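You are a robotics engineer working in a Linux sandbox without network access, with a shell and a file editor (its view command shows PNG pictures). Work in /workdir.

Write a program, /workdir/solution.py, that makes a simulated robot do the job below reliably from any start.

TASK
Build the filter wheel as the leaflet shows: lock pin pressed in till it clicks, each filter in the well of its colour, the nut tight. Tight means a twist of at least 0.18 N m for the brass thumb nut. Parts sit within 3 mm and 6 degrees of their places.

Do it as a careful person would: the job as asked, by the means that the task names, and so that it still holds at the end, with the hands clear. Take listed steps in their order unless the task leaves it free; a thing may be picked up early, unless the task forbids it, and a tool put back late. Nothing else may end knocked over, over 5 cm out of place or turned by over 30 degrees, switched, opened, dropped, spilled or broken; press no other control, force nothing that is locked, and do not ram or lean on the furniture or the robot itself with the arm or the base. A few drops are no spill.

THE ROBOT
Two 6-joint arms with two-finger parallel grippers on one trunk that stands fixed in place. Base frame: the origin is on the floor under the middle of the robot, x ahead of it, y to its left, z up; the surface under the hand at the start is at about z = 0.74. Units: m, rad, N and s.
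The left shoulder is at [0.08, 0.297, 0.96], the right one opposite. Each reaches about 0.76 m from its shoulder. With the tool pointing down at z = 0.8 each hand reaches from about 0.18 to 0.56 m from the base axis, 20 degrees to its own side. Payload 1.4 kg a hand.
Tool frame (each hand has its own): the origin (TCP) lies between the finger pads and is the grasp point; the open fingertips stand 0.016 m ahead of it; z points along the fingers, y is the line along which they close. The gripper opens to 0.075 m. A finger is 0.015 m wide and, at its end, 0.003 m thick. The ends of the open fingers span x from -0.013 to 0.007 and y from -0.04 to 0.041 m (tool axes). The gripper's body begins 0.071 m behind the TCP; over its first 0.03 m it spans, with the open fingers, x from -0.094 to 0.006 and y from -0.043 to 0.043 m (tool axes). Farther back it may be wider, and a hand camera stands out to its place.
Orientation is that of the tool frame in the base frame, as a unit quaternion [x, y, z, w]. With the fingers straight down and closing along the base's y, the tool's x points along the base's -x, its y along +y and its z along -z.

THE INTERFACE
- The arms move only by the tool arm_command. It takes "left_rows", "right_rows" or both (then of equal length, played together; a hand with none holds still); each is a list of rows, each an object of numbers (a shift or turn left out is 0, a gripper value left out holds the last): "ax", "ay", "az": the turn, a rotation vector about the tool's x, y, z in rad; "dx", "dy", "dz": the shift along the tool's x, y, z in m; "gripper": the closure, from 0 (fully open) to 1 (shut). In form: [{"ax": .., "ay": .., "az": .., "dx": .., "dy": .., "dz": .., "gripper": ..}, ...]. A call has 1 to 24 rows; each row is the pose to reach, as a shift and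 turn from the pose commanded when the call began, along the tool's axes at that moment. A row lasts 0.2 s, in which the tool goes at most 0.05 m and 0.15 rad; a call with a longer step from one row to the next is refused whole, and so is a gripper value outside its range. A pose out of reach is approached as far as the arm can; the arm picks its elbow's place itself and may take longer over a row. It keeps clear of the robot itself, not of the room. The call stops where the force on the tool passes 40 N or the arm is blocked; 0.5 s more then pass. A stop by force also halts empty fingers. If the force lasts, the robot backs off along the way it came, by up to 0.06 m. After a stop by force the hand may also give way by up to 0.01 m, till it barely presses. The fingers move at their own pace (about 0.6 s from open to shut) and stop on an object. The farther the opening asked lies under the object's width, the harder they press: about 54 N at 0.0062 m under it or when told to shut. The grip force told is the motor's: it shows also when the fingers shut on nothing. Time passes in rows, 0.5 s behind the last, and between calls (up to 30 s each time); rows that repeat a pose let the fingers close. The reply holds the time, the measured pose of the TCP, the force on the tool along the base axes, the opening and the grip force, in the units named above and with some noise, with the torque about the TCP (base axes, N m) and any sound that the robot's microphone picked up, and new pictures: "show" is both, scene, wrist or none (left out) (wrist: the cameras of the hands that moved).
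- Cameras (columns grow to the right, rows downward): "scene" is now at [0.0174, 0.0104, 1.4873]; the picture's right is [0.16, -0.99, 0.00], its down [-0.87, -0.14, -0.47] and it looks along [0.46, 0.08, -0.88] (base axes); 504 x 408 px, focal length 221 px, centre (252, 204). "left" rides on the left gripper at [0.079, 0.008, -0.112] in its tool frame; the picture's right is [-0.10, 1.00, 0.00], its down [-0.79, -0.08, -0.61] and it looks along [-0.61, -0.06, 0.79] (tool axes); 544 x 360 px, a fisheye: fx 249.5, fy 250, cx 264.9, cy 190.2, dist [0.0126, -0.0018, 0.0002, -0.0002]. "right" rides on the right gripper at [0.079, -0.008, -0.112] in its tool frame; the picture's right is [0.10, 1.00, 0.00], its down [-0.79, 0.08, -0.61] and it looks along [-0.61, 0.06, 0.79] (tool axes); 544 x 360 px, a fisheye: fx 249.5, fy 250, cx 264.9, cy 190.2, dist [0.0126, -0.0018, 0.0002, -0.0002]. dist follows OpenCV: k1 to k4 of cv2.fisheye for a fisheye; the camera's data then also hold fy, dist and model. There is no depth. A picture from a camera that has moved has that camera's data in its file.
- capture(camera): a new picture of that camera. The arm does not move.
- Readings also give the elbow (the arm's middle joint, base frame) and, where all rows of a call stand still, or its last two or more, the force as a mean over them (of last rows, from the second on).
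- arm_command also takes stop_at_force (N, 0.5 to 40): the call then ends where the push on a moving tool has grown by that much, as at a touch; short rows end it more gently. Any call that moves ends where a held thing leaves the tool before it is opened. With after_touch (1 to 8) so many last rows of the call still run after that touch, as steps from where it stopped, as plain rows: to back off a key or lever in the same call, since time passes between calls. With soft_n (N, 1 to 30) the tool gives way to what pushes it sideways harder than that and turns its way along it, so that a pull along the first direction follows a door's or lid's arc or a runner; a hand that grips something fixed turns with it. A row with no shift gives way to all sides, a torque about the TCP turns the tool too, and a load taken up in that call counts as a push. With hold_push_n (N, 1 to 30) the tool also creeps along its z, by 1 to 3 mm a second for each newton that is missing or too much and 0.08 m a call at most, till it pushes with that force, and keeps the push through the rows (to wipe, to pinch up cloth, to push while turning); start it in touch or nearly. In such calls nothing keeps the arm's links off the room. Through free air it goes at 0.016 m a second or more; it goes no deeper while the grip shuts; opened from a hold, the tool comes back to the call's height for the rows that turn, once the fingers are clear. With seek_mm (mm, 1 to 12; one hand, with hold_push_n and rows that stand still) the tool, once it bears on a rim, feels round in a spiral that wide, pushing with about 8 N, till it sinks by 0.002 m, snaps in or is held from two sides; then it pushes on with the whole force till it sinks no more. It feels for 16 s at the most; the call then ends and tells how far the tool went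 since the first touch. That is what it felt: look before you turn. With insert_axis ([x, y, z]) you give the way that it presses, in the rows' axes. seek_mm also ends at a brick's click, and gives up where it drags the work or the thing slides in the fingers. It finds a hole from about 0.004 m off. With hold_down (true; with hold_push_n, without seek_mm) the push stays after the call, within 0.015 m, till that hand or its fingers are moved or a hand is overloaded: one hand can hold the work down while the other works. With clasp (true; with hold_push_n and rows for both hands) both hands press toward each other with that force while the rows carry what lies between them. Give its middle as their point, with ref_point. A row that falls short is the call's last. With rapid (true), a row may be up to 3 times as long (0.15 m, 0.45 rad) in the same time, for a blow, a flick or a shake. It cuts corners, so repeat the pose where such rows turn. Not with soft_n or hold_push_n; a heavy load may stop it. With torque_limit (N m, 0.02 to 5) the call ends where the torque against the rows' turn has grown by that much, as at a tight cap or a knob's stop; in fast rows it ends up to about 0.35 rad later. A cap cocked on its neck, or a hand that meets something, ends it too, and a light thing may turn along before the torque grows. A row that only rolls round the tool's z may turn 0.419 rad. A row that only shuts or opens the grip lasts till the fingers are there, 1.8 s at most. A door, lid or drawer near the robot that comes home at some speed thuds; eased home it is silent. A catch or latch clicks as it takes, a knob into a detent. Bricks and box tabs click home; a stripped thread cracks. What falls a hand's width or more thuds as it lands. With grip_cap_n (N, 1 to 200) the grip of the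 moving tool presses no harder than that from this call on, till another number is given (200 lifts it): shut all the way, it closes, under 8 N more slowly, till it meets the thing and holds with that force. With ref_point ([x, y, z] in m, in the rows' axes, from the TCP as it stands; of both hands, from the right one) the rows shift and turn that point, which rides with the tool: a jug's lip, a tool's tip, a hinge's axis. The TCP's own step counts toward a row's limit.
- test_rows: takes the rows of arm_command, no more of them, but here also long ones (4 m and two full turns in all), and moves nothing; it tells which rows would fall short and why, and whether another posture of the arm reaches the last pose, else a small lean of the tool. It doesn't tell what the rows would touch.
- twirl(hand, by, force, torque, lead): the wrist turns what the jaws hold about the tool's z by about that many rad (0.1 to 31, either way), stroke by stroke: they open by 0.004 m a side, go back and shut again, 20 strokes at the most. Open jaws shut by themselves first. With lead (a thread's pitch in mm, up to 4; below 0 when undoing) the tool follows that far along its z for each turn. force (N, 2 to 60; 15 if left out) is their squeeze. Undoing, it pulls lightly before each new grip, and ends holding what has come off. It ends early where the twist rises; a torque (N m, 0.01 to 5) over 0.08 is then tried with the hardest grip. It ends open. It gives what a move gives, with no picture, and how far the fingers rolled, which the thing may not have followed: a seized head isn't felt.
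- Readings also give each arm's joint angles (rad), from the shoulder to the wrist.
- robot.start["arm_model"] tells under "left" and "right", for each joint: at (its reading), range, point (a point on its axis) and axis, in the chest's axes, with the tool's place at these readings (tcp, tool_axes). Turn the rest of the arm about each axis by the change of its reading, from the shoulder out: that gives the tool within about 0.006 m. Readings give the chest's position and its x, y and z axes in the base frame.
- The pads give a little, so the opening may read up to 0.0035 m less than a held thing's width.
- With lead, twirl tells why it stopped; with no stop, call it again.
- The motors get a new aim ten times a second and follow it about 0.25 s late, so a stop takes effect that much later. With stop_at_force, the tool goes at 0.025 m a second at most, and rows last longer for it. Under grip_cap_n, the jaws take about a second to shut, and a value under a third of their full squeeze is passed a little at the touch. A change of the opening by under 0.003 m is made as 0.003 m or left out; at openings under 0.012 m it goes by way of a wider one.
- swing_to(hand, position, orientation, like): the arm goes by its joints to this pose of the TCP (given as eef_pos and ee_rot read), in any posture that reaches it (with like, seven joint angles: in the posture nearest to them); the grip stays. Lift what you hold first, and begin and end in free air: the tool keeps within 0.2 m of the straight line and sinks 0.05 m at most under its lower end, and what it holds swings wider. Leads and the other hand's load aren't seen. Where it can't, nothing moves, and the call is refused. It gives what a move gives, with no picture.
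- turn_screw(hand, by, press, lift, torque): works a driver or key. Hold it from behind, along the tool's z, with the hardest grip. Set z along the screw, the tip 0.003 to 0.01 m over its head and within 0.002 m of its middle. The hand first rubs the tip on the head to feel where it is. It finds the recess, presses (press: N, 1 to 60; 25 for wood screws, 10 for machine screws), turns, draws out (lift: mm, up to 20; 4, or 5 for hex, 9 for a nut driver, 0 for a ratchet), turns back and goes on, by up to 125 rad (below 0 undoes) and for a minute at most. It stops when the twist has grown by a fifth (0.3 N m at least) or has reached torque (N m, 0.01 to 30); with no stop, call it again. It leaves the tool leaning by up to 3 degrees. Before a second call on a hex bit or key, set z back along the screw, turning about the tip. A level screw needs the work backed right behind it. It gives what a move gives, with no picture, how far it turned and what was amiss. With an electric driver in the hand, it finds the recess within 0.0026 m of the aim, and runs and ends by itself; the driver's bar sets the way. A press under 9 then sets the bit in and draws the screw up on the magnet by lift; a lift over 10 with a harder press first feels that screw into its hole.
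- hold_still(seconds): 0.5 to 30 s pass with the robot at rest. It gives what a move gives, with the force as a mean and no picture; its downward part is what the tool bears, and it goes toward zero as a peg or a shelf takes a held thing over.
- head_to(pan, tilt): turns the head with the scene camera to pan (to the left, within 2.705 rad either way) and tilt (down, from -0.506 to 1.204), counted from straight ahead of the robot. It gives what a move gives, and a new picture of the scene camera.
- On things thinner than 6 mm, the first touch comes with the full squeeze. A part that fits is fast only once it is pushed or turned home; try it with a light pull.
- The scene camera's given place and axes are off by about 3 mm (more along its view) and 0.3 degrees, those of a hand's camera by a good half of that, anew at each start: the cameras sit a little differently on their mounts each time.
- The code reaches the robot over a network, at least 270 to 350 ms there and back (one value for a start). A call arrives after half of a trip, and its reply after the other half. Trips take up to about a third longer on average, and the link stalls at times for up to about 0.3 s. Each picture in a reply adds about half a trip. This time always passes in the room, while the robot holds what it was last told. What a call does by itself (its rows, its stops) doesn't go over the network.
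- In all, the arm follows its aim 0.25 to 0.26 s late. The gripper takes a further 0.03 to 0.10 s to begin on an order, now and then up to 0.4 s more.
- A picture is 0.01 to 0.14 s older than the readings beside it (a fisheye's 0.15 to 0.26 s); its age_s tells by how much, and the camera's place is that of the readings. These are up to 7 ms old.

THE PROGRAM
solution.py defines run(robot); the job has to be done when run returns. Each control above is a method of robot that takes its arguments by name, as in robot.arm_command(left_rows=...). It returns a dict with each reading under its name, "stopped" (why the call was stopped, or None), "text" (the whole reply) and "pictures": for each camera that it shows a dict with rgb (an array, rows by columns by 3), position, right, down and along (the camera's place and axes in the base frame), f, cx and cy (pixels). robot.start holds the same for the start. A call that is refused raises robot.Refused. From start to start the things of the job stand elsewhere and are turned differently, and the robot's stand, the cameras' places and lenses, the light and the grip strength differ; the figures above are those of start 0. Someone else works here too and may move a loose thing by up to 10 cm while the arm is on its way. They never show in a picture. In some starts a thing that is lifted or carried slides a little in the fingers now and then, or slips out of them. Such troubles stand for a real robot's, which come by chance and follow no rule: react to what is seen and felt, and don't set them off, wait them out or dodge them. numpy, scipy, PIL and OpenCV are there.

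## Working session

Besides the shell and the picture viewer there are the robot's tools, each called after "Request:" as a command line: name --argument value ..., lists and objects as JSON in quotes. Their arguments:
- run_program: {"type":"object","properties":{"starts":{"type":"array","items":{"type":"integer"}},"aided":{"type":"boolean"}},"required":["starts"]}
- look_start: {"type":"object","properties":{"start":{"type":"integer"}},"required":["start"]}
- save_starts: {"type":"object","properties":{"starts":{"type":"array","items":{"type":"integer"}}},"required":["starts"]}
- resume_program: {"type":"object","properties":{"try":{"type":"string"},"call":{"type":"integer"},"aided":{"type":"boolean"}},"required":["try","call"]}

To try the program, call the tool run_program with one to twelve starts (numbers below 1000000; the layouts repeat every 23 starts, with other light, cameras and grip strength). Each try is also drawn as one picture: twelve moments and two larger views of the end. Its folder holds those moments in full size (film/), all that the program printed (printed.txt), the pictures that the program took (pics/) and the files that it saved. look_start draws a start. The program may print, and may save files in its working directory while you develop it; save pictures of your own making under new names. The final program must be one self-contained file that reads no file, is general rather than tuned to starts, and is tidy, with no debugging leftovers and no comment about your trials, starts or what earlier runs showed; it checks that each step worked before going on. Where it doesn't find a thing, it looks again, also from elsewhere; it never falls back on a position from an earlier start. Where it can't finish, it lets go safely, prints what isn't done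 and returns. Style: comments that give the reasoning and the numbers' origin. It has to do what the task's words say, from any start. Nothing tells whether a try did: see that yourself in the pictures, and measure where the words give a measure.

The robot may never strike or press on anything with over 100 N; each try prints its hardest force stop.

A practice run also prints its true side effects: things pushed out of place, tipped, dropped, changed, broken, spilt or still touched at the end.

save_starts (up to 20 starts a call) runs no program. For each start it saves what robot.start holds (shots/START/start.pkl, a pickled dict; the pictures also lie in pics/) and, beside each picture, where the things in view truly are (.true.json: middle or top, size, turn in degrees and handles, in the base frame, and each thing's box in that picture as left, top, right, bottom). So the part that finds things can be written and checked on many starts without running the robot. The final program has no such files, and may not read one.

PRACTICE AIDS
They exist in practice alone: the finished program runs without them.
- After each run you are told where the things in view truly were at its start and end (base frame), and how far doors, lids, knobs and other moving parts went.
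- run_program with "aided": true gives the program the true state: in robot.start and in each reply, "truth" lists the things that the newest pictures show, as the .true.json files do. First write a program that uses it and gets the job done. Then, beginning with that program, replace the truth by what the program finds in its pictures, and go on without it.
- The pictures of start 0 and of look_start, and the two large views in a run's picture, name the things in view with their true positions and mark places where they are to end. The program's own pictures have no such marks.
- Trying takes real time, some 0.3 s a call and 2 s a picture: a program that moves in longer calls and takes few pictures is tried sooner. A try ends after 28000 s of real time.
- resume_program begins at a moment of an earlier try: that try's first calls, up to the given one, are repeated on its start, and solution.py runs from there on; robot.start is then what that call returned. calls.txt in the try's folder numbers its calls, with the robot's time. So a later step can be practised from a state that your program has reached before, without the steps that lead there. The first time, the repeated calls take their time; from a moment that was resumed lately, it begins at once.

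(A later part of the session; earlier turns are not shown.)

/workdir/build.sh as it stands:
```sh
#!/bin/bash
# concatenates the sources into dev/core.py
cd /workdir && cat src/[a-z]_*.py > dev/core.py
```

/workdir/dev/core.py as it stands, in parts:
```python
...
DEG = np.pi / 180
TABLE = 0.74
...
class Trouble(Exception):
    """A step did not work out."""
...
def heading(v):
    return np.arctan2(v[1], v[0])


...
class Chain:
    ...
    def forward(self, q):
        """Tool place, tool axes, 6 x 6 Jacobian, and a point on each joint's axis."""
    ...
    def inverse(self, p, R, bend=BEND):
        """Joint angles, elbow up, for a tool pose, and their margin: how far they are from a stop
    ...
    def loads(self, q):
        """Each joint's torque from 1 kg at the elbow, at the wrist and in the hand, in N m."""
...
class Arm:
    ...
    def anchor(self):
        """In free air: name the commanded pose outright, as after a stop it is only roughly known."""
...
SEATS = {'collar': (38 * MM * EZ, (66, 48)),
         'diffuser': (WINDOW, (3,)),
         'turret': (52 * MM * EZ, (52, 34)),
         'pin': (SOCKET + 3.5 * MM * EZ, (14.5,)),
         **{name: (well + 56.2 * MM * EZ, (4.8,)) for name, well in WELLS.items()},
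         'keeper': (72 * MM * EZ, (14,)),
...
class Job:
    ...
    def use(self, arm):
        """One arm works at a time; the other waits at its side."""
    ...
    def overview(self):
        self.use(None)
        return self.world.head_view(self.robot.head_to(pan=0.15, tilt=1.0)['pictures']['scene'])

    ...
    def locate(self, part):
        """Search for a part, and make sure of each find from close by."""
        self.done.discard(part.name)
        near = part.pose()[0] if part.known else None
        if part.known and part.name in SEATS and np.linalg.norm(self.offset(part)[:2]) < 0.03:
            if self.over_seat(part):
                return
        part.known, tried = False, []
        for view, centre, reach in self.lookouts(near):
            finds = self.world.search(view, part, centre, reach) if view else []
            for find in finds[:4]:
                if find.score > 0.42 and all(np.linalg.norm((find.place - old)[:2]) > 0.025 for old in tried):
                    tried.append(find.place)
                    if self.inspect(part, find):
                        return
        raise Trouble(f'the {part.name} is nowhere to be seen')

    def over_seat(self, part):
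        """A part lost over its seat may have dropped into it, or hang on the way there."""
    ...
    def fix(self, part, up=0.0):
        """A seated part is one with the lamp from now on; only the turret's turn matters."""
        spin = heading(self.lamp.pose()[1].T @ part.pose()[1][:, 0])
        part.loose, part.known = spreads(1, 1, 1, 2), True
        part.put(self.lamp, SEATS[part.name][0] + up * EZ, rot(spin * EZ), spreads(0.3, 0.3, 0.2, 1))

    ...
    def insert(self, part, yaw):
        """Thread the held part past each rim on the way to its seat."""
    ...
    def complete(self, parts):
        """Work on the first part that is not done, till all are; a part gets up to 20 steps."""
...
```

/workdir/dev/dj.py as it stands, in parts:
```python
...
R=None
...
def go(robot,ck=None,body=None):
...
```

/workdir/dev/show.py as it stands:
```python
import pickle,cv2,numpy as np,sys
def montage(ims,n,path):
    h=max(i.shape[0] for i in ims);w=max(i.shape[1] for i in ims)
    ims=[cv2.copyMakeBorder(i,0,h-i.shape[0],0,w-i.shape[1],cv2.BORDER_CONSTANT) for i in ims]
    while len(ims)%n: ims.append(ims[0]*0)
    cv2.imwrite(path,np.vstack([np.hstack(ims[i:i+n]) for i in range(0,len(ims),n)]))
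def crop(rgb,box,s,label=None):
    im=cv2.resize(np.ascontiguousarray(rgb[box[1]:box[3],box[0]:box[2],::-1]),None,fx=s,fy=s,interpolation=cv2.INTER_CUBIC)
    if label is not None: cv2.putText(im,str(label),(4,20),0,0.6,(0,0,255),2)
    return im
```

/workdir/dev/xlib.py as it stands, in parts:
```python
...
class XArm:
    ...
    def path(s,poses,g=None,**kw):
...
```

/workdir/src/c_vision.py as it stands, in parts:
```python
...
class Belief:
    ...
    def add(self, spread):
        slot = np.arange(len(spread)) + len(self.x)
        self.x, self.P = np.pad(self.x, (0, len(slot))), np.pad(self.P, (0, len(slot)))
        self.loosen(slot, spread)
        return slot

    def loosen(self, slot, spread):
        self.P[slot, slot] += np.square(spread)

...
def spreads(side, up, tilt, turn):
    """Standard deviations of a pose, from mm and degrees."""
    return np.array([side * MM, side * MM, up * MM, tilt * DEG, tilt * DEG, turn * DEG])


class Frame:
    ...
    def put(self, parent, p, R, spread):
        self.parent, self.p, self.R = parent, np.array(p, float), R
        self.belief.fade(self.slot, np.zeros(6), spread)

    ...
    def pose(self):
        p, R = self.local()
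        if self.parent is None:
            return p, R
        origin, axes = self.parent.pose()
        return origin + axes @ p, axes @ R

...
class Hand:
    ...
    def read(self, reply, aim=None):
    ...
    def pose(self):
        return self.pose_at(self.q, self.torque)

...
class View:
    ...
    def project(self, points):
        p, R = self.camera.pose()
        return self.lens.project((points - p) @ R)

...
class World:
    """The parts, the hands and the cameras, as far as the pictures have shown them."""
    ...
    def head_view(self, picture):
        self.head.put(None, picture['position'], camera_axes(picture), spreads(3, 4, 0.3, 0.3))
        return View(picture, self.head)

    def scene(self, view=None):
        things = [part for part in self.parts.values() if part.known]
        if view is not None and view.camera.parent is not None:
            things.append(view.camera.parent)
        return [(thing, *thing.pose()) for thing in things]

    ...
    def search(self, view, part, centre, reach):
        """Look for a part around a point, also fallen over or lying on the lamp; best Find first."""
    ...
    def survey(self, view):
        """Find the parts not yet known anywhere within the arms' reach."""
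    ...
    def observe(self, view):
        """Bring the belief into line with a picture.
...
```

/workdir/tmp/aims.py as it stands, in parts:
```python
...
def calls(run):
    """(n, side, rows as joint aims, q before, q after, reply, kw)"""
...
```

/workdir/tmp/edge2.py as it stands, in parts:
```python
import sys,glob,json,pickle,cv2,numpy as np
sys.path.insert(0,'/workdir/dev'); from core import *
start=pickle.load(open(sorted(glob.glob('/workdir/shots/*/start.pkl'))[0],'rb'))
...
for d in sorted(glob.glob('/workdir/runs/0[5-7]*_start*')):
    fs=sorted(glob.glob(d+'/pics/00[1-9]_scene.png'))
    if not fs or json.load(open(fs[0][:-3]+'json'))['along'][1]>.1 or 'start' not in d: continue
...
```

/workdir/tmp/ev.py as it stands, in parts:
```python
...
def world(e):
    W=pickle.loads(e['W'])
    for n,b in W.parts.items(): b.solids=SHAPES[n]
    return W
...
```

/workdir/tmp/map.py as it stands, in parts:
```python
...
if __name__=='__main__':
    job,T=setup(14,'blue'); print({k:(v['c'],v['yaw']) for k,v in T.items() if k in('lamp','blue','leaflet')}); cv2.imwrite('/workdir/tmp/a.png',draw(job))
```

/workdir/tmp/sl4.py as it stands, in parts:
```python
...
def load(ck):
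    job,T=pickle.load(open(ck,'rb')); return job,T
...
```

```bash
cd /workdir && cat > solution.py <<'E'
import sys; sys.path.insert(0,'/workdir/dev')
from dj import *
def body(job,R):
    job.world.survey(job.overview())
    for a in job.arms:
        p,Rr=a.chain.forward(a.aim)[:2]
        a.aim=a.chain.inverse(p+np.array([.004,-.004,.004]),Rr)[0]
    job.complete([job.parts['collar']])
def run(robot): go(robot,body=body)
E
cat > tmp/nut115.py <<'E'
import sys,glob,json,pickle,cv2,numpy as np
sys.path.insert(0,'/workdir/dev'); from core import *
start=pickle.load(open('/workdir/shots/115/start.pkl','rb'))
def pic(f):
    c=json.load(open(f[:-3]+'json')); c['rgb']=cv2.imread(f)[...,::-1].copy(); return c
D='/workdir/runs/074_start115/pics/'
W=World(start); W.survey(W.head_view(pic(sorted(glob.glob(D+'00[1-9]_scene.png'))[0])))
lamp=W.parts['lamp']; print(lamp.pose()[0],heading(lamp.pose()[1][:,0])/DEG)
for n,(pl,_) in SEATS.items():
    p=W.parts[n]; p.loose,p.known=spreads(1,1,1,2),True; p.put(lamp,pl,np.eye(3),spreads(.3,.3,.2,1))
W.parts['nut'].known=False
blob=pickle.dumps(W)
fs=sorted(glob.glob(D+'*.png'),key=lambda p:int(p.split('/')[-1].split('_')[0]))
fs=[f for f in fs if 368<=int(f.split('/')[-1].split('_')[0])<=392]
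ims=[]
for f in fs:
    W=pickle.loads(blob); c=pic(f); v=W.head_view(c)
    if 'scene' not in f: W.belief.loosen(W.head.slot,spreads(6,6,3,3))
    ag=W.observe(v); ag=W.observe(v)
    if ag.get('lamp',0)<.5: print(f[-14:],'no lamp'); continue
    nut=W.parts['nut']; t=np.array([.431,.094,.819])
    fi=W.search(v,nut,t,.06)
    print(f[-14:],'%.2f'%ag['lamp'],[(round(x.score,2),(x.place*1e3).round(0).tolist(),round(x.tilt/DEG)) for x in fi[:4]])
    px=v.project(t).astype(int); im=cv2.copyMakeBorder(c['rgb'][...,::-1],60,60,60,60,0)[px[1]:px[1]+120,px[0]:px[0]+120]
    if im.shape[:2]==(120,120): im=cv2.resize(im,None,fx=2,fy=2); cv2.putText(im,f[-14:],(3,14),0,.5,(0,255,255),1); ims.append(im)
cv2.imwrite('/workdir/tmp/a.png',np.hstack(ims[:7]))
E
OMP_NUM_THREADS=1 timeout 200 python tmp/nut115.py
```

```text
[0.45823137 0.13761096 0.73917173] -90.02500023242757
s/368_left.png 0.70 [(np.float32(0.25), [430.0, 92.0, 74.0], 180), (np.float32(0.24), [430.0, 92.0, 74.0], 0), (np.float32(0.09), [428.0, 95.0, 74.0], 90), (np.float32(0.06), [410.0, 129.0, 74.0], 180)]
s/370_left.png 0.74 [(np.float32(0.4), [428.0, 94.0, 74.0], 180), (np.float32(0.39), [434.0, 81.0, 74.0], 90), (np.float32(0.36), [427.0, 95.0, 74.0], 0), (np.float32(-0.08), [403.0, 141.0, 74.0], 180)]
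s/371_left.png 0.69 [(np.float32(0.36), [428.0, 94.0, 74.0], 180), (np.float32(0.33), [427.0, 96.0, 74.0], 0), (np.float32(0.16), [424.0, 101.0, 74.0], 90), (np.float32(0.08), [417.0, 106.0, 74.0], 0)]
/373_scene.png 0.89 [(np.float32(0.15), [426.0, 93.0, 74.0], 0), (np.float32(0.14), [431.0, 94.0, 74.0], 180), (np.float32(0.06), [430.0, 98.0, 74.0], 90), (np.float32(0.03), [404.0, 143.0, 74.0], 180)]
s/375_left.png no lamp
s/377_left.png 0.89 []
s/378_left.png no lamp
s/379_left.png 0.57 [(np.float32(0.33), [405.0, 120.0, 74.0], 90), (np.float32(0.28), [455.0, 64.0, 59.0], 90), (np.float32(0.27), [467.0, 53.0, 59.0], 0), (np.float32(0.22), [390.0, 140.0, 59.0], 90)]
s/380_left.png 0.79 [(np.float32(0.62), [428.0, 93.0, 74.0], 180), (np.float32(0.56), [428.0, 95.0, 74.0], 0), (np.float32(0.49), [428.0, 104.0, 74.0], 90), (np.float32(0.46), [429.0, 74.0, 59.0], 180)]
s/381_left.png 0.69 [(np.float32(0.39), [427.0, 93.0, 74.0], 180), (np.float32(0.35), [425.0, 94.0, 74.0], 0), (np.float32(0.25), [423.0, 95.0, 74.0], 90), (np.float32(0.05), [394.0, 135.0, 74.0], 180)]
s/382_left.png 0.79 [(np.float32(0.4), [428.0, 94.0, 74.0], 180), (np.float32(0.39), [427.0, 94.0, 74.0], 0), (np.float32(0.22), [430.0, 92.0, 74.0], 90), (np.float32(0.16), [422.0, 101.0, 74.0], 180)]
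/385_right.png no lamp
/386_right.png 0.91 [(np.float32(0.49), [428.0, 83.0, 74.0], 180), (np.float32(0.44), [427.0, 79.0, 74.0], 0), (np.float32(-0.04), [459.0, 64.0, 59.0], 90), (np.float32(-0.07), [479.0, 42.0, 38.0], 90)]
/387_right.png 0.92 []
/388_right.png no lamp
/390_right.png no lamp
/392_scene.png 0.89 [(np.float32(0.17), [426.0, 93.0, 74.0], 0), (np.float32(0.17), [431.0, 94.0, 74.0], 180), (np.float32(0.13), [426.0, 97.0, 74.0], 90), (np.float32(0.1), [481.0, 94.0, 74.0], 180)]
```

View /workdir/tmp/a.png

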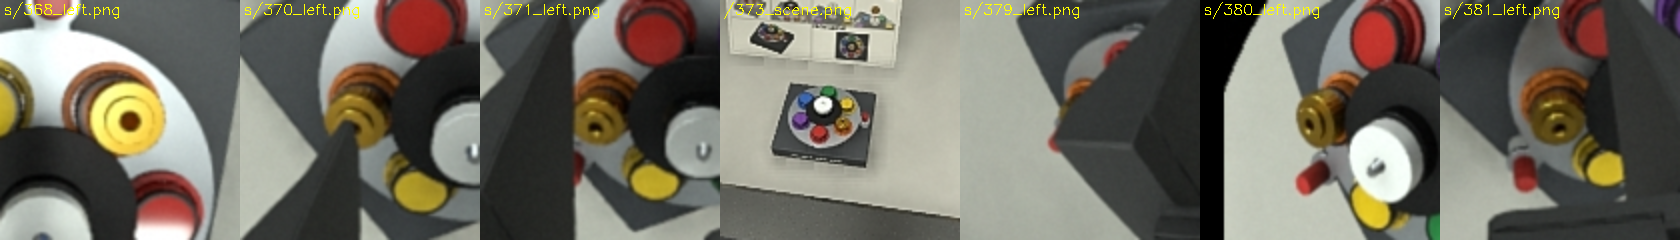

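Request:
run_program --starts '[118]' --aided true

```text
start 118: the program ran to its end; ended at 99 s after 28 calls; force stops 0; side effects: none; picture: runs/077_start118/film.png
truly, at the start (base frame, m): filter viewer lamp middle [0.529, 0.069, 0.792], turned -84.0 degrees; opal diffuser middle [0.463, 0.498, 0.746], turned -121.0 degrees; brass collar middle [0.421, 0.294, 0.747], turned 22.0 degrees; filter turret middle [0.581, 0.322, 0.757], turned 103.0 degrees; red filter cell middle [0.41, -0.203, 0.748], turned -71.0 degrees; orange filter cell middle [0.567, -0.267, 0.748], turned 70.0 degrees; yellow filter cell middle [0.396, -0.015, 0.748], turned 12.0 degrees; green filter cell middle [0.467, -0.371, 0.748], turned -11.0 degrees; blue filter cell middle [0.682, -0.007, 0.748], turned 61.0 degrees; purple filter cell middle [0.533, -0.177, 0.748], turned 178.0 degrees; keeper ring middle [0.448, -0.105, 0.747], turned -89.0 degrees; thick washer middle [0.757, -0.159, 0.745], turned -62.0 degrees; brass thumb nut middle [0.675, -0.098, 0.747], turned -96.0 degrees; lock pin middle [0.384, 0.157, 0.747], turned -121.0 degrees; pin holder middle [0.425, 0.425, 0.75], turned -90.0 degrees
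truly, at the end (base frame, m): filter viewer lamp middle [0.529, 0.069, 0.792], turned -84.0 degrees; opal diffuser middle [0.463, 0.498, 0.746], turned -121.0 degrees; brass collar middle [0.529, 0.071, 0.785], turned -12.0 degrees; filter turret middle [0.581, 0.322, 0.757], turned 103.0 degrees; red filter cell middle [0.41, -0.203, 0.748], turned -71.0 degrees; orange filter cell middle [0.567, -0.267, 0.748], turned 70.0 degrees; yellow filter cell middle [0.396, -0.015, 0.748], turned 12.0 degrees; green filter cell middle [0.467, -0.371, 0.748], turned -11.0 degrees; blue filter cell middle [0.682, -0.007, 0.748], turned 61.0 degrees; purple filter cell middle [0.533, -0.177, 0.748], turned 178.0 degrees; keeper ring middle [0.448, -0.105, 0.747], turned -89.0 degrees; thick washer middle [0.757, -0.159, 0.745], turned -62.0 degrees; brass thumb nut middle [0.675, -0.098, 0.747], turned -96.0 degrees; lock pin middle [0.384, 0.157, 0.747], turned -121.0 degrees; pin holder middle [0.425, 0.425, 0.75], turned -90.0 degrees; leaflet middle [0.837, 0.141, 0.873], turned -87.0 degrees
ok 1
```

```bash
cd /workdir && cp dev/core.py solution.py && cut -c1-170 runs/077_start118/log.txt | head -60; sed -n '/    def evidence/,/    def edges/p' src/c_vision.py;  sed -n '/    def template/,/    def evidence/p' src/c_vision.py
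```

```text
  #1  left=20 t 4.7 F [0.3, 0.5, 0.7] open 0.075 0.0  
  #2  right=16 t 8.8 F [-0.8, -0.1, -0.2] open 0.075 0.0  
  #3 head_to pan=0.15 tilt=1.0 t 10.2 F [-0.2, 0.1, 0.7] open 0.075 0.2  
STEP collar #3 err [ 1. -0.  0.]
 grip left merit 1.9 tilt 0>0 to [0.53 0.07 0.79]
  #4  left=19 t 22.5 F [0.5, 0.4, -0.8] open 0.0336 0.1  
  #5  left=6 t 24.5 F [0.2, 0.4, 0.3] open 0.0336 0.0  
  #6  left=8 t 27.4 F [-0.2, 0.7, 0.4] open 0.0336 0.1  
  #7  left=16 t 31.9 F [-2.0, 0.3, 3.5] open 0.0336 0.0  
  #8  left=13 t 35.7 F [-0.4, -1.2, 2.0] open 0.0338 0.4  
  #9  left=15 t 39.5 F [-0.7, 0.4, 2.2] open 0.0336 0.1  
  #10  left=15 t 43.7 F [0.8, 0.5, 3.2] open 0.0336 0.1  
  #11  left=4 t 45.9 F [-0.7, -0.3, 0.8] open 0.0224 60.1  
  #12  left=3 t 47.3 F [-0.4, 0.5, 1.0] open 0.0224 59.3  
  held #12 lean 20 open 22.4 agr 0.80 err [-0.5 -1.2 -0.5] tilt 1 true 1
  #13  left=8 t 50.1 F [-0.3, -0.1, -1.5] open 0.0224 60.2  
  #14  left=4 t 52.4 F [0.3, 0.4, -0.3] open 0.0224 59.7  
  #15 swing_to t 53.5 F [-0.5, 0.0, 0.4] open 0.0224 60.2  
  #16  left=17 t 57.8 F [-5.6, 2.6, -1.9] open 0.0222 60.2  
  #17  left=6 t 59.8 F [0.8, -1.4, -0.3] open 0.0222 60.1  
  #18  left=15 t 64.1 F [-0.4, 1.2, -0.4] open 0.0222 59.9  
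  above #18 bel [-0.6 -1.  74.4] t0 true [-1.1 -0.7 75. ] t1 agr 0.81 lamp 0.91
  #19  left=22 t 69.7 F [-2.0, 0.6, 0.2] open 0.0222 60.2  
  lower #19 bel [-1.2 -2.  53.5] t1 true [-1.2 -1.7 54. ] t2 agr 0.77 lamp 0.93
  #20  left=15 t 74.0 F [1.8, -0.4, -0.9] open 0.0222 60.2  
  above #20 bel [-0.1 -0.8 55.3] t0 true [-0.1 -0.8 56. ] t1 agr 0.78 lamp 0.93
  #21  left=22 t 79.6 F [-0.3, -0.4, 0.0] open 0.0222 60.9  
  lower #21 bel [-0.2 -0.  37.7] t0 true [ 0.   0.2 38. ] t1 agr 0.69 lamp 0.91
  above #21 bel [-0.2 -0.  37.7] t0 true [ 0.   0.2 38. ] t1 agr 0.69 lamp 0.91
  #22  left=16 t 84.1 F [0.6, 0.4, 0.9] open 0.0222 59.5  
  lower #22 bel [ 0.  -0.1 -0.4] t0 true [0.  0.2 0. ] t1 agr 0.70 lamp 0.90
  #23  left=4 t 86.1 F [-0.3, -0.5, -0.9] open 0.0222 59.8  
  #24  left=4 t 88.4 F [-0.1, -0.4, -0.6] open 0.0342 0.0  
  #25  left=8 t 90.8 F [-0.3, -0.2, -1.7] open 0.0342 0.1  
  seated collar True 0.72 #25 bel [-0.3 -0.3 -0.3] t0 true [0.  0.2 0. ] t0 agr 0.72 lamp 0.91
  #26  left=7 t 93.6 F [-0.3, 0.3, -0.5] open 0.0342 0.1  
  #27  left=14 t 97.2 F [1.5, -1.7, 1.1] open 0.0746 0.1  
  seated collar True 0.72 #27 bel [-0.2 -0.2 -0.2] t0 true [0.  0.2 0. ] t0 agr 0.76 lamp 0.89
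  #28 head_to pan=0.15 tilt=1.0 t 99.0 F [-0.3, -0.3, 0.2] open 0.075 0.0  
END ok done 1 calls 28 real 152 | col [0.  0.2 0. ] t0 dif [-431.5   31.2  -38. ] t0 tur [-234.3   79.4  -52. ] t0 pin [-188.7 -135.   -51.5] t90 pur [292.1   4.3 -56.2] 
    def evidence(self, scene, k):
        """Other things may look like the k-th body: only what it explains beyond them counts."""
        drawn = [self.template(scene, k, absent) for absent in (False, True)]
        present, absent = (self.match(*d[:3], 2)[0].max() if d else 0 for d in drawn)
        return present - max(absent, 0) ** 2

    def match(self, grid, looks, weight, reach, shaded=True):
        """Agreement (-1 to 1) of a template with the picture, for each shift up to reach px."""
        step = grid[0, 1, 0] - grid[0, 0, 0]
        count = int(np.ceil(reach / step))
        spans = [grid[0, 0, i] + step * np.arange(-count, grid.shape[1 - i] + count) for i in (0, 1)]
        patch = sample(blur(self.features, 0.4 * step) if step > 1 else self.features,
                       np.stack(np.meshgrid(*spans), -1))
        weight = weight / (weight.sum() + 1e-6)

        def mean(image, kernel=weight):
            return cv2.matchTemplate(image, kernel, cv2.TM_CCORR)

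        def likeness(seen, drawn, level=0.0):
            power = mean(np.sum(seen ** 2, axis=2)) - level + np.sum(weight * np.sum(drawn ** 2, axis=2))
            return 2 * mean(seen, drawn * weight[..., None]) / (power + 1e-3)

        lines = outlines(looks)
        agreement = likeness(outlines(patch), lines * np.linalg.norm(lines, axis=2, keepdims=True))
        if shaded:
            level = sum(mean(plane) ** 2 for plane in cv2.split(patch))
            agreement = (2 * agreement + likeness(patch, looks - np.tensordot(weight, looks, 2), level)) / 3
        shifts = step * np.arange(-count, count + 1)
        return agreement, np.stack(np.meshgrid(shifts, shifts), -1)

    def edges(self, scene, k):
    def template(self, scene, k, absent=False):
        """Render the scene's k-th body, and what rides on it, with a rim of its surroundings;
        or, if absent, the same patch without it.

        Gives the pixel grid, features, weights, and the share of the body that can be seen."""
        body, p, R = scene[k]
        eye = self.camera.pose()[0]
        ring = np.array([polar(1.15 * body.span, angle * DEG) for angle in range(15, 360, 30)])
        middle = p + R @ body.middle
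        toward = unit(middle - eye)
        across = unit(np.cross(toward, self.camera.pose()[1][:, 0]))
        outline = self.project(middle + ring[:, :2] @ [across, np.cross(toward, across)])
        low, high = np.maximum(outline.min(0) - 3, -30), np.minimum(outline.max(0) + 3, self.size + 30)
        if np.any(high - low < 6) or toward @ self.camera.pose()[1][:, 2] < 0:
            return None
        step = max(1, int(np.ceil(max(high - low) / 64)))
        grid = np.stack(np.meshgrid(*[np.arange(int(a), b, step) for a, b in zip(low, high)]), -1)
        rays = self.rays(grid.reshape(-1, 2))
        _, colour, owner = cast(scene, eye, rays)
        owner = owner.reshape(grid.shape[:2])
        usable = self.inside(grid) & ~np.isnan(colour[:, 0]).reshape(owner.shape)
        riders = [i for i, thing in enumerate(scene) if i == k or getattr(thing[0], 'parent', None) is body]
        own = np.isin(owner, riders) & usable
        whole = np.sum(cast(scene[k:k + 1], eye, rays)[2] == 0)
        if own.sum() < 12:
            return None
        rim = 2 * int(np.clip(0.15 * np.sqrt(own.sum()), 2, 4)) + 1
        weight = cv2.dilate(own.astype(np.uint8), np.ones((rim, rim))) * usable
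        hand = np.isin(owner, [i for i, thing in enumerate(scene) if thing[0].name == 'hand'])
        weight *= 1 - cv2.dilate(hand.astype(np.uint8), np.ones((3, 3)))
        if absent:
            colour = cast([thing for i, thing in enumerate(scene) if i not in riders], eye, rays)[1]
        looks = features(blur(np.nan_to_num(colour, nan=0.1).reshape(*owner.shape, 3), 0.7))
        return grid, looks, weight.astype(np.float32), own.sum() / whole

    def evidence(self, scene, k):
```

```bash
cd /workdir && sed -n '/^class Body/,/^class /p' src/*.py | head -40; grep -n head_to runs/074_start115/calls.txt | head -12 | tr '\n' ';'; ls runs/074_start115/pics | grep scene.png | head -12 | tr '\n' ' '; grep -n "evidence(\|\.shows(" src/*.py | cut -c1-150
```

```text
class Body(Frame):
    """A part: a frame with a shape."""

    def __init__(self, belief, name):
        super().__init__(belief, None, np.zeros(3), np.eye(3), np.zeros(6))
        self.name, self.solids, self.known = name, SHAPES[name], False
        self.middle = self.solids[0].middle
        self.span = max(np.linalg.norm(s.middle - self.middle) + s.span for s in self.solids)
        self.loose = np.zeros(6)        # how it can get out of place where it is now


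class Hand:
3:3 9.6 s head_to;16:16 56.2 s head_to;320:320 1115.7 s head_to;338:338 1232.9 s head_to;339:339 1235.1 s head_to;357:357 1358.0 s head_to;358:358 1360.2 s head_to;376:376 1479.9 s head_to;377:377 1482.1 s head_to;392:392 1593.5 s head_to;393:393 1595.6 s head_to;408:408 1702.8 s head_to;000_scene.png 004_scene.png 022_scene.png 373_scene.png 392_scene.png 393_scene.png 412_scene.png 413_scene.png 432_scene.png 433_scene.png 449_scene.png 450_scene.png src/c_vision.py:293:    def evidence(self, scene, k):
src/c_vision.py:480:                    found.append(best._replace(score=view.evidence(staged(best.place, best.yaw, around), 0)))
src/c_vision.py:506:        return view.evidence(scene, [thing[0] for thing in scene].index(part))
src/f_job.py:99:            return self.world.shows(view, part)
src/f_job.py:119:        if world.shows(view, part) < 0.55:
src/f_job.py:147:        if arm.seen.get('lamp', 1) < 0.58 if part is self.lamp else self.world.shows(arm.view, part) < 0.35:
src/f_job.py:160:            return self.world.shows(arm.view, turret) + 0.05 * (turn == 0)
src/f_job.py:194:        return self.world.shows(view, part) > (0.1 if part.name in PALE else 0.3)
src/f_job.py:403:            return self.world.shows(arm.view, part)
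```

```bash
cd /workdir && python - <<'E'
import sys; sys.path.insert(0,'/workdir/tmp'); from ed import *
sub('c_vision','''        self.loose = np.zeros(6)        # how it can get out of place where it is now
''','''        self.loose = np.zeros(6)        # how it can get out of place where it is now
        self.gain = 1.0                 # weight of faint signs of it on top of the lamp
''')
sub('c_vision','''        return present - max(absent, 0) ** 2
''','''        body, p, _ = scene[k]
        return (present - max(absent, 0) ** 2) * (body.gain if p[2] > TABLE + 0.03 else 1)
''')
sub('f_job','''                        return
        raise Trouble(f'the {part.name} is nowhere to be seen')
''','''                        return
        part.gain = 1.8     # among the wheel's colours it would score about half: next time, allow for that
        raise Trouble(f'the {part.name} is nowhere to be seen')
''')
sub('f_job','''        part.loose, part.known = spreads(1, 1, 1, 2), True
''','''        part.loose, part.known, part.gain = spreads(1, 1, 1, 2), True, 1.0
''')
E
./build.sh; cat > solution.py <<'E'
import sys; sys.path.insert(0,'/workdir/dev')
from dj import *
import dj,json,glob
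def pic(f):
    c=json.load(open(f[:-3]+'json')); c['rgb']=cv2.imread(f)[...,::-1].copy(); return c
class Shim:
    def __init__(s,r): s._r=r; s.start={**pickle.load(open('/workdir/shots/115/start.pkl','rb')),'truth':r.start.get('truth',[])}
    def __getattr__(s,n): return getattr(s._r,n)
def body(job,R):
    W=job.world; W.survey(W.head_view(pic('/workdir/runs/074_start115/pics/004_scene.png')))
    rep=R.hold_still(seconds=.5)
    for a in job.arms: a.hand.read(rep); a.aim=a.hand.q.copy(); a.anchor(); a.parked=True
    for n in SEATS:
        p=job.parts[n]; job.fix(p); p.R=np.eye(3); job.done.add(n)
    nut=job.parts['nut']; job.done.discard('nut'); nut.known=False; nut.gain=1.8
    W.observe(job.overview())
    job.complete([nut]); job.use(None)
def run(robot): go(Shim(robot),body=body)
E
sed -n '/^class Log/,$p' dev/dv.py | head -50
```

```text
class Log:
    """Wraps the robot: logs every call, keeps the truth and the pictures."""
    def __init__(s,robot):
        s.r=robot; s.f=open('log.txt','a'); s.start=robot.start; s.Refused=robot.Refused; s.T=truth(robot.start.get('truth') or []); s.n=0; s.rec=[]
    def say(s,*a): print(*a,file=s.f,flush=True)
    def __getattr__(s,name):
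        fn=getattr(s.r,name)
        def call(**kw):
            r=fn(**kw); s.n+=1
            if isinstance(r,dict):
                s.now=truth(r.get('truth') or []); s.T.update(s.now)
                txt=' | '.join(l for l in r['text'].split('\n') if l.strip() and 'joints allow' not in l and not l.startswith(('left_','right_','chest','head pan','t:','truth','pictures')))
                o={k:(len(v) if k.endswith('rows') else v) for k,v in kw.items()}
                side='left' if 'left_rows' in kw or kw.get('hand')=='left' else 'right'
                o.pop('show',0); o.pop('insert_axis',0); o.pop('position',0); o.pop('orientation',0); o.pop('like',0); o.pop('hand',0)
                s.say('  #%d'%s.n,name.replace('arm_command',''),*['%s=%s'%(k.replace('_rows',''),v) for k,v in o.items()],'t',r.get('t'),'F',r.get(side+'_ft_force'),'open',r.get(side+'_opening'),r.get(side+'_finger_force'),'STOP %s'%r['stopped'] if r.get('stopped') else '',txt[:600])
            return r
        return call
def lay_truth(W,T):
    for n,b in W.parts.items():
        if n in T: W.lay(b,T[n]["c"]*[1,1,0]-(polar(.007,T[n]["yaw"]*DEG) if n=="pin" else 0),T[n]["yaw"]*DEG,90*DEG*(n=="pin"))
class X:
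    """Experiment harness."""
    def __init__(s,robot):
        s.robot=Log(robot); s.say=s.robot.say; s.W=World(robot.start); s.arms=[Arm(s.robot,s.W,k) for k in('left','right')]; s.P=s.W.parts; s.lamp=s.P['lamp']
    def note(s,tag=''):
        a=s.arm; r=a.reply; s.robot.rec.append((tag,a.side,a.aim.copy(),a.hand.q.copy(),r.get(a.side+'_mean force') or r[a.side+'_ft_force'],r[a.side+'_ft_torque'])); pickle.dump(s.robot.rec,open('rec.pkl','wb'))
    def begin(s):
        for a in s.arms: a.park()
        v=s.W.head_view(s.robot.head_to(pan=.15,tilt=1.0)['pictures']['scene']); s.W.find_table_edge(v); lay_truth(s.W,s.robot.T); s.W.observe(v)
    def err(s,n): return ((centre(s.P[n])-s.robot.T[n]['c'])*1e3).round(1)
    def rel(s,n,seat=np.zeros(3)):
        T=s.robot.T; return (rot(-T['lamp']['yaw']*DEG*EZ)@(T[n]['c']-T['lamp']['c']*[1,1,0]-TABLE*EZ-MID[n]*MM*EZ)*1e3-seat*1e3).round(1),T[n]['tilt'],round(wrap((T[n]['yaw']-T['lamp']['yaw'])*DEG)/DEG),'' if n in s.robot.now else 'old'
    def pick(s,name,seat,how=None):
        part=s.P[name]; w=GRIPS[name][0]*MM; say=s.say
        arm,lean,y0,y1=how or plan(s.arms,part,s.lamp.point(seat)); say('PICK',name,arm.side,lean/DEG,y0/DEG,y1/DEG)
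        if getattr(s,'arm',arm) is not arm: s.arm.park()
        s.arm,s.lean,s.y1,s.part,s.seat,s.w=arm,lean,y1,part,seat,w
        def at(up):
            p,R=grip_pose(name,part.pose()[0],y0,lean); return p+up*EZ,R
        arm.travel(*at(.06),opening=w+2*PLAY,look=True); say('seen',{k:round(float(v),2) for k,v in arm.seen.items()},s.err(name))
        arm.move(*at(.025),look=True); say(s.err(name),(arm.hand.pose()[0]-at(.025)[0])*1e3)
        arm.send(arm.easing(*at(0))); say(s.err(name),(arm.hand.pose()[0]-at(0)[0])*1e3)
        arm.send([arm.aim]*4,opening=0,look=True); say('closed',s.err(name),(arm.hand.pose()[0]-at(0)[0])*1e3)
        part.attach(arm.hand,spreads(.5,.5,.5,.5)); part.loose=spreads(2,2,3,3)
        arm.move(*at(.03),look=True); say('lifted',arm.seen.get(name),s.err(name),s.robot.T[name]['tilt'],part.pose()[1][:2,2]/DEG,'in hand',part.local()[0]*1e3)
    def to(s,up,side=np.zeros(3)):
        p,R=s.part.local(); R1=attitude(s.y1,s.lean); R1=rot(np.cross(R1@R[:,2],EZ))@R1
        return s.lamp.point(s.seat+side)+up*EZ-R1@p,R1
    def off(s): return ((s.part.pose()[0]-s.lamp.point(s.seat))@s.lamp.pose()[1]*1e3).round(1)
```

Request:
resume_program --try "074_start115" --call 320 --aided true

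```text
start 115: the program ran to its end; ended at 1726 s after 174 calls; force stops 1, the hardest at 40 N; side effects: none; picture: runs/078_start115/film.png
truly, at the start (base frame, m): filter viewer lamp middle [0.46, 0.138, 0.792], turned -90.0 degrees; opal diffuser middle [0.389, 0.555, 0.746], turned -51.0 degrees; brass collar middle [0.34, 0.252, 0.747], turned -180.0 degrees; filter turret middle [0.523, 0.385, 0.757], turned 8.0 degrees; red filter cell middle [0.479, -0.048, 0.748], turned 124.0 degrees; orange filter cell middle [0.39, -0.056, 0.748], turned -25.0 degrees; yellow filter cell middle [0.419, -0.004, 0.748], turned 89.0 degrees; green filter cell middle [0.626, -0.212, 0.748], turned -44.0 degrees; blue filter cell middle [0.333, -0.029, 0.748], turned 163.0 degrees; purple filter cell middle [0.326, 0.14, 0.748], turned 173.0 degrees; keeper ring middle [0.46, -0.148, 0.747], turned 44.0 degrees; thick washer middle [0.304, -0.123, 0.745], turned -109.0 degrees; lock pin middle [0.332, 0.202, 0.747], turned -86.0 degrees; pin holder middle [0.375, 0.475, 0.75], turned -90.0 degrees; leaflet middle [0.742, 0.215, 0.873], turned -88.0 degrees
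truly, at the end (base frame, m): filter viewer lamp middle [0.46, 0.138, 0.792], turned -90.0 degrees; filter turret middle [0.46, 0.129, 0.809], turned -90.0 degrees; red filter cell middle [0.408, 0.14, 0.804], turned 145.0 degrees; orange filter cell middle [0.433, 0.094, 0.804], turned -4.0 degrees; yellow filter cell middle [0.485, 0.095, 0.804], turned 100.0 degrees; green filter cell middle [0.512, 0.14, 0.804], turned 17.0 degrees; blue filter cell middle [0.486, 0.185, 0.804], turned -79.0 degrees; purple filter cell middle [0.434, 0.184, 0.804], turned 172.0 degrees; keeper ring middle [0.459, 0.139, 0.819], turned 75.0 degrees; thick washer middle [0.46, 0.139, 0.832], turned -63.0 degrees; brass thumb nut middle [0.46, 0.14, 0.844], turned 164.0 degrees; pin holder middle [0.375, 0.475, 0.75], turned -90.0 degrees
ok 13
```

```bash
cd /workdir && cp dev/core.py solution.py && awk 'length>120' solution.py | wc -l; ./L 078 | head -70; grep -n "snap" -r runs/078_start115/log.txt | head -3
```

```text
0
STEP nut #4 err False
 LOCATE nut {'c': array([0.43, 0.09, 0.82]), 'yaw': 12.0, 'tilt': 180, 'z': [0.812, 0.827]}
  inspect #5 0.44 [373.72 693.83   0.  ] tilt 90
  inspect #7 0.44 [428.65  89.61  74.  ] tilt 180
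 located [-1.4 -3.  -2. ] tilt 163 {'c': array([0.43, 0.09, 0.82]), 'yaw': 12.0, 'tilt': 180, 'z': [0.812, 0.827]}
 grip left merit 1.6 tilt -163>180 to [0.34 0.4  0.74]
  confirm #16 nut 0.58 shows 0.72 [-1.6 -3.  -1.9]
  confirm #17 nut 0.52 shows 0.85 [-1.9 -3.  -2.1]
  held #22 lean 10 open 26.4 agr 0.61 err [-1.6 -2.5 -2.3] tilt 166 true 180
  above #27 bel [-262.  -116.1  -79.4] t179 true [-263. -115.  -78.] t168 agr 0.80 lamp 0.90
  lower #28 bel [-261.7 -117.3 -101.2] t180 true [-263. -117. -100.] t170 agr 0.76 lamp 0.91
  nut #28 twist -0.03 z 18.3 true [0.739, 0.76]
STEP nut #32 err [-1. -5. -1.]
 grip left merit 1.3 tilt 180>90 to [0.34 0.4  0.75]
  held #39 lean 50 open 26.7 agr 0.80 err [-0.8 -4.2 -2.1] tilt 180 true 180
  above #43 bel [-261.4 -118.5  -72. ] t91 true [-261. -117.  -70.] t89 agr 0.47 lamp -1.00
  lower #44 bel [-262.6 -115.6  -96.2] t90 true [-262. -114.  -94.] t88 agr 0.41 lamp -1.00
  nut #44 twist -0.04 z 13.8 true [0.736, 0.775]
STEP nut #48 err [-2. -4. -2.]
 grip left merit 2.2 tilt -90>0 to [0.46 0.14 0.85]
  confirm #52 nut 0.61 shows 0.63 [-2.2 -3.7 -1.6]
  confirm #53 nut 0.62 shows 0.61 [-2.  -3.6 -1.5]
  held #56 lean -37 open 26.0 agr 0.47 err [-0.8 -3.5 -1.4] tilt 91 true 90
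  above #61 bel [ 0.5 -0.2 10.2] t0 true [ 1. -0. 10.] t3 agr 0.79 lamp 0.82
  lower #62 bel [ 0.2  0.4 -0. ] t1 true [ 0.  0. -0.] t0 agr 0.69 lamp 0.82
  nut #62 twist -0.01 z 100.9 true [0.843, 0.858]
  seated nut True 0.80 #65 bel [ 0.2 -0.1 -0. ] t0 true [ 0.  0. -0.] t0 agr 0.80 lamp 0.87
STEP nut #65 err [-1. -3. -2.]
  nut #73 twist 0.04 z 100.7 true [0.842, 0.857]
  nut #81 twist 0.02 z 99.8 true [0.841, 0.856]
  nut #89 twist 0.03 z 99.1 true [0.841, 0.856]
  nut #97 twist 0.04 z 98.8 true [0.84, 0.855]
  nut #105 twist 0.05 z 97.9 true [0.839, 0.854]
  nut #113 twist 0.02 z 97.8 true [0.839, 0.854]
  nut #121 twist 0.03 z 96.9 true [0.838, 0.853]
  nut #130 twist 0.06 z 96.7 true [0.838, 0.853]
  nut #139 twist 0.04 z 96.0 true [0.837, 0.852]
  nut #153 twist 0.39 z 95.6 true [0.837, 0.852]
  nut #165 twist 0.41 z 95.7 true [0.837, 0.852]
>> The nut is tight: the wrist reads 0.41 N m.
  seated nut True 0.77 #172 bel [-0.1  0.2 -5.8] t0 true [ 0.  0. -6.] t0 agr 0.86 lamp 0.89
END ok done 13 calls 174 real 1682 | col [ 1. -0.  0.] t0 dif [-0. -0.  0.] t0 tur [ 1. -0.  0.] t0 pin [ 0.  -0.  -0.5] t0 pur [ 1.  -0.  -0.2] t0 blu [ 0.  -0.  -0.2] t0 gre [-0.  -0.  -0.2] t0 yel 
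  #148  left=24 torque_limit=0.2 t 1664.0 F [-2.5, 2.6, -1.6] open 0.026 53.9 STOP stopped in row 11 (left hand): the torque grew by the amount asked; the commanded pose is now the measured one stops 
```

```bash
cd /workdir && cp solution.py tmp/sol_079.py && python -c "import ast;ast.parse(open('solution.py').read())" && grep -n "open(\|pickle\|sys\." solution.py; for d in runs/073_* runs/074_*; do python - "$d" <<'E'
import sys,glob,os,time
d=sys.argv[1]; t=sorted(os.path.getmtime(f) for f in glob.glob(d+'/pics/*'))
f=lambda x: time.strftime('%H:%M',time.gmtime(x))
print(d,f(t[0]),f(t[-1]),f(os.path.getmtime(d+'/calls.txt')),f(os.path.getmtime(d+'/solution.py')),len(open(d+'/calls.txt').readlines()))
E
done; nproc; uptime
```

```text
runs/073_start102 00:00 00:00 00:00 04:45 438
runs/073_start103 00:00 00:00 00:00 04:44 536
runs/073_start104 00:00 00:00 00:00 04:45 553
runs/073_start105 00:00 00:00 00:00 04:44 410
runs/073_start107 00:00 00:00 00:00 04:44 551
runs/073_start108 00:00 00:00 00:00 04:45 411
runs/073_start109 00:00 00:00 00:00 04:45 413
runs/073_start110 00:00 00:00 00:00 04:44 406
runs/073_start111 00:00 00:00 00:00 04:44 416
runs/073_start113 00:00 00:00 00:00 04:44 428
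runs/073_start114 00:00 00:00 00:00 04:44 405
runs/073_start129 00:00 00:00 00:00 04:44 542
runs/074_start115 00:00 00:00 00:00 06:25 475
runs/074_start116 00:00 00:00 00:00 06:25 418
runs/074_start117 00:00 00:00 00:00 06:25 399
runs/074_start118 00:00 00:00 00:00 06:25 674
runs/074_start119 00:00 00:00 00:00 06:25 502
runs/074_start120 00:00 00:00 00:00 06:25 426
runs/074_start121 00:00 00:00 00:00 06:25 448
runs/074_start122 00:00 00:00 00:00 06:25 309
runs/074_start123 00:00 00:00 00:00 06:25 424
runs/074_start124 00:00 00:00 00:00 06:25 401
runs/074_start135 00:00 00:00 00:00 06:25 422
runs/074_start141 00:00 00:00 00:00 06:25 636
2
 09:03:07 up 1 day, 10:13,  0 users,  load average: 0.05, 0.01, 0.00
```

```bash
cd /workdir && python - <<'E'
import glob,os,time,collections
R=collections.defaultdict(list)
for d in glob.glob('runs/*_start*'):
    try: R[d.split('/')[1][:3]].append((os.path.getmtime(d+'/solution.py'),len(open(d+'/calls.txt').readlines()),[l for l in open(d+'/log.txt') if l.startswith('END')][-1].split('real')[1].split()[0] if os.path.exists(d+'/log.txt') else '-'))
    except Exception as e: pass
for k in sorted(R)[-32:]:
    v=R[k]; print(k,len(v),time.strftime('%d %H:%M',time.gmtime(min(x[0] for x in v))),time.strftime('%H:%M',time.gmtime(max(x[0] for x in v))),[(x[1],x[2]) for x in v][:7])
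E
```

```text
043 7 28 17:36 17:36 [(431, '-'), (416, '-'), (393, '-'), (408, '-'), (432, '-'), (402, '-'), (391, '-')]
045 2 28 18:55 18:55 [(143, '590'), (115, '416')]
046 1 28 19:09 19:09 [(165, '732')]
048 6 28 19:46 19:46 [(388, '-'), (495, '-'), (425, '-'), (477, '-'), (409, '-'), (407, '-')]
049 8 28 20:38 20:39 [(439, '-'), (477, '-'), (499, '-'), (556, '-'), (496, '-'), (467, '-'), (409, '-')]
050 9 28 21:46 21:47 [(422, '-'), (485, '-'), (408, '-'), (408, '-'), (387, '-'), (401, '-'), (386, '-')]
052 1 28 22:50 22:50 [(114, '-')]
053 1 28 23:01 23:01 [(84, '-')]
054 1 28 23:08 23:08 [(85, '-')]
055 1 28 23:10 23:10 [(78, '-')]Traceback (most recent call last):
  File "<stdin>", line 7, in <module>
ValueError: min() iterable argument is empty
```

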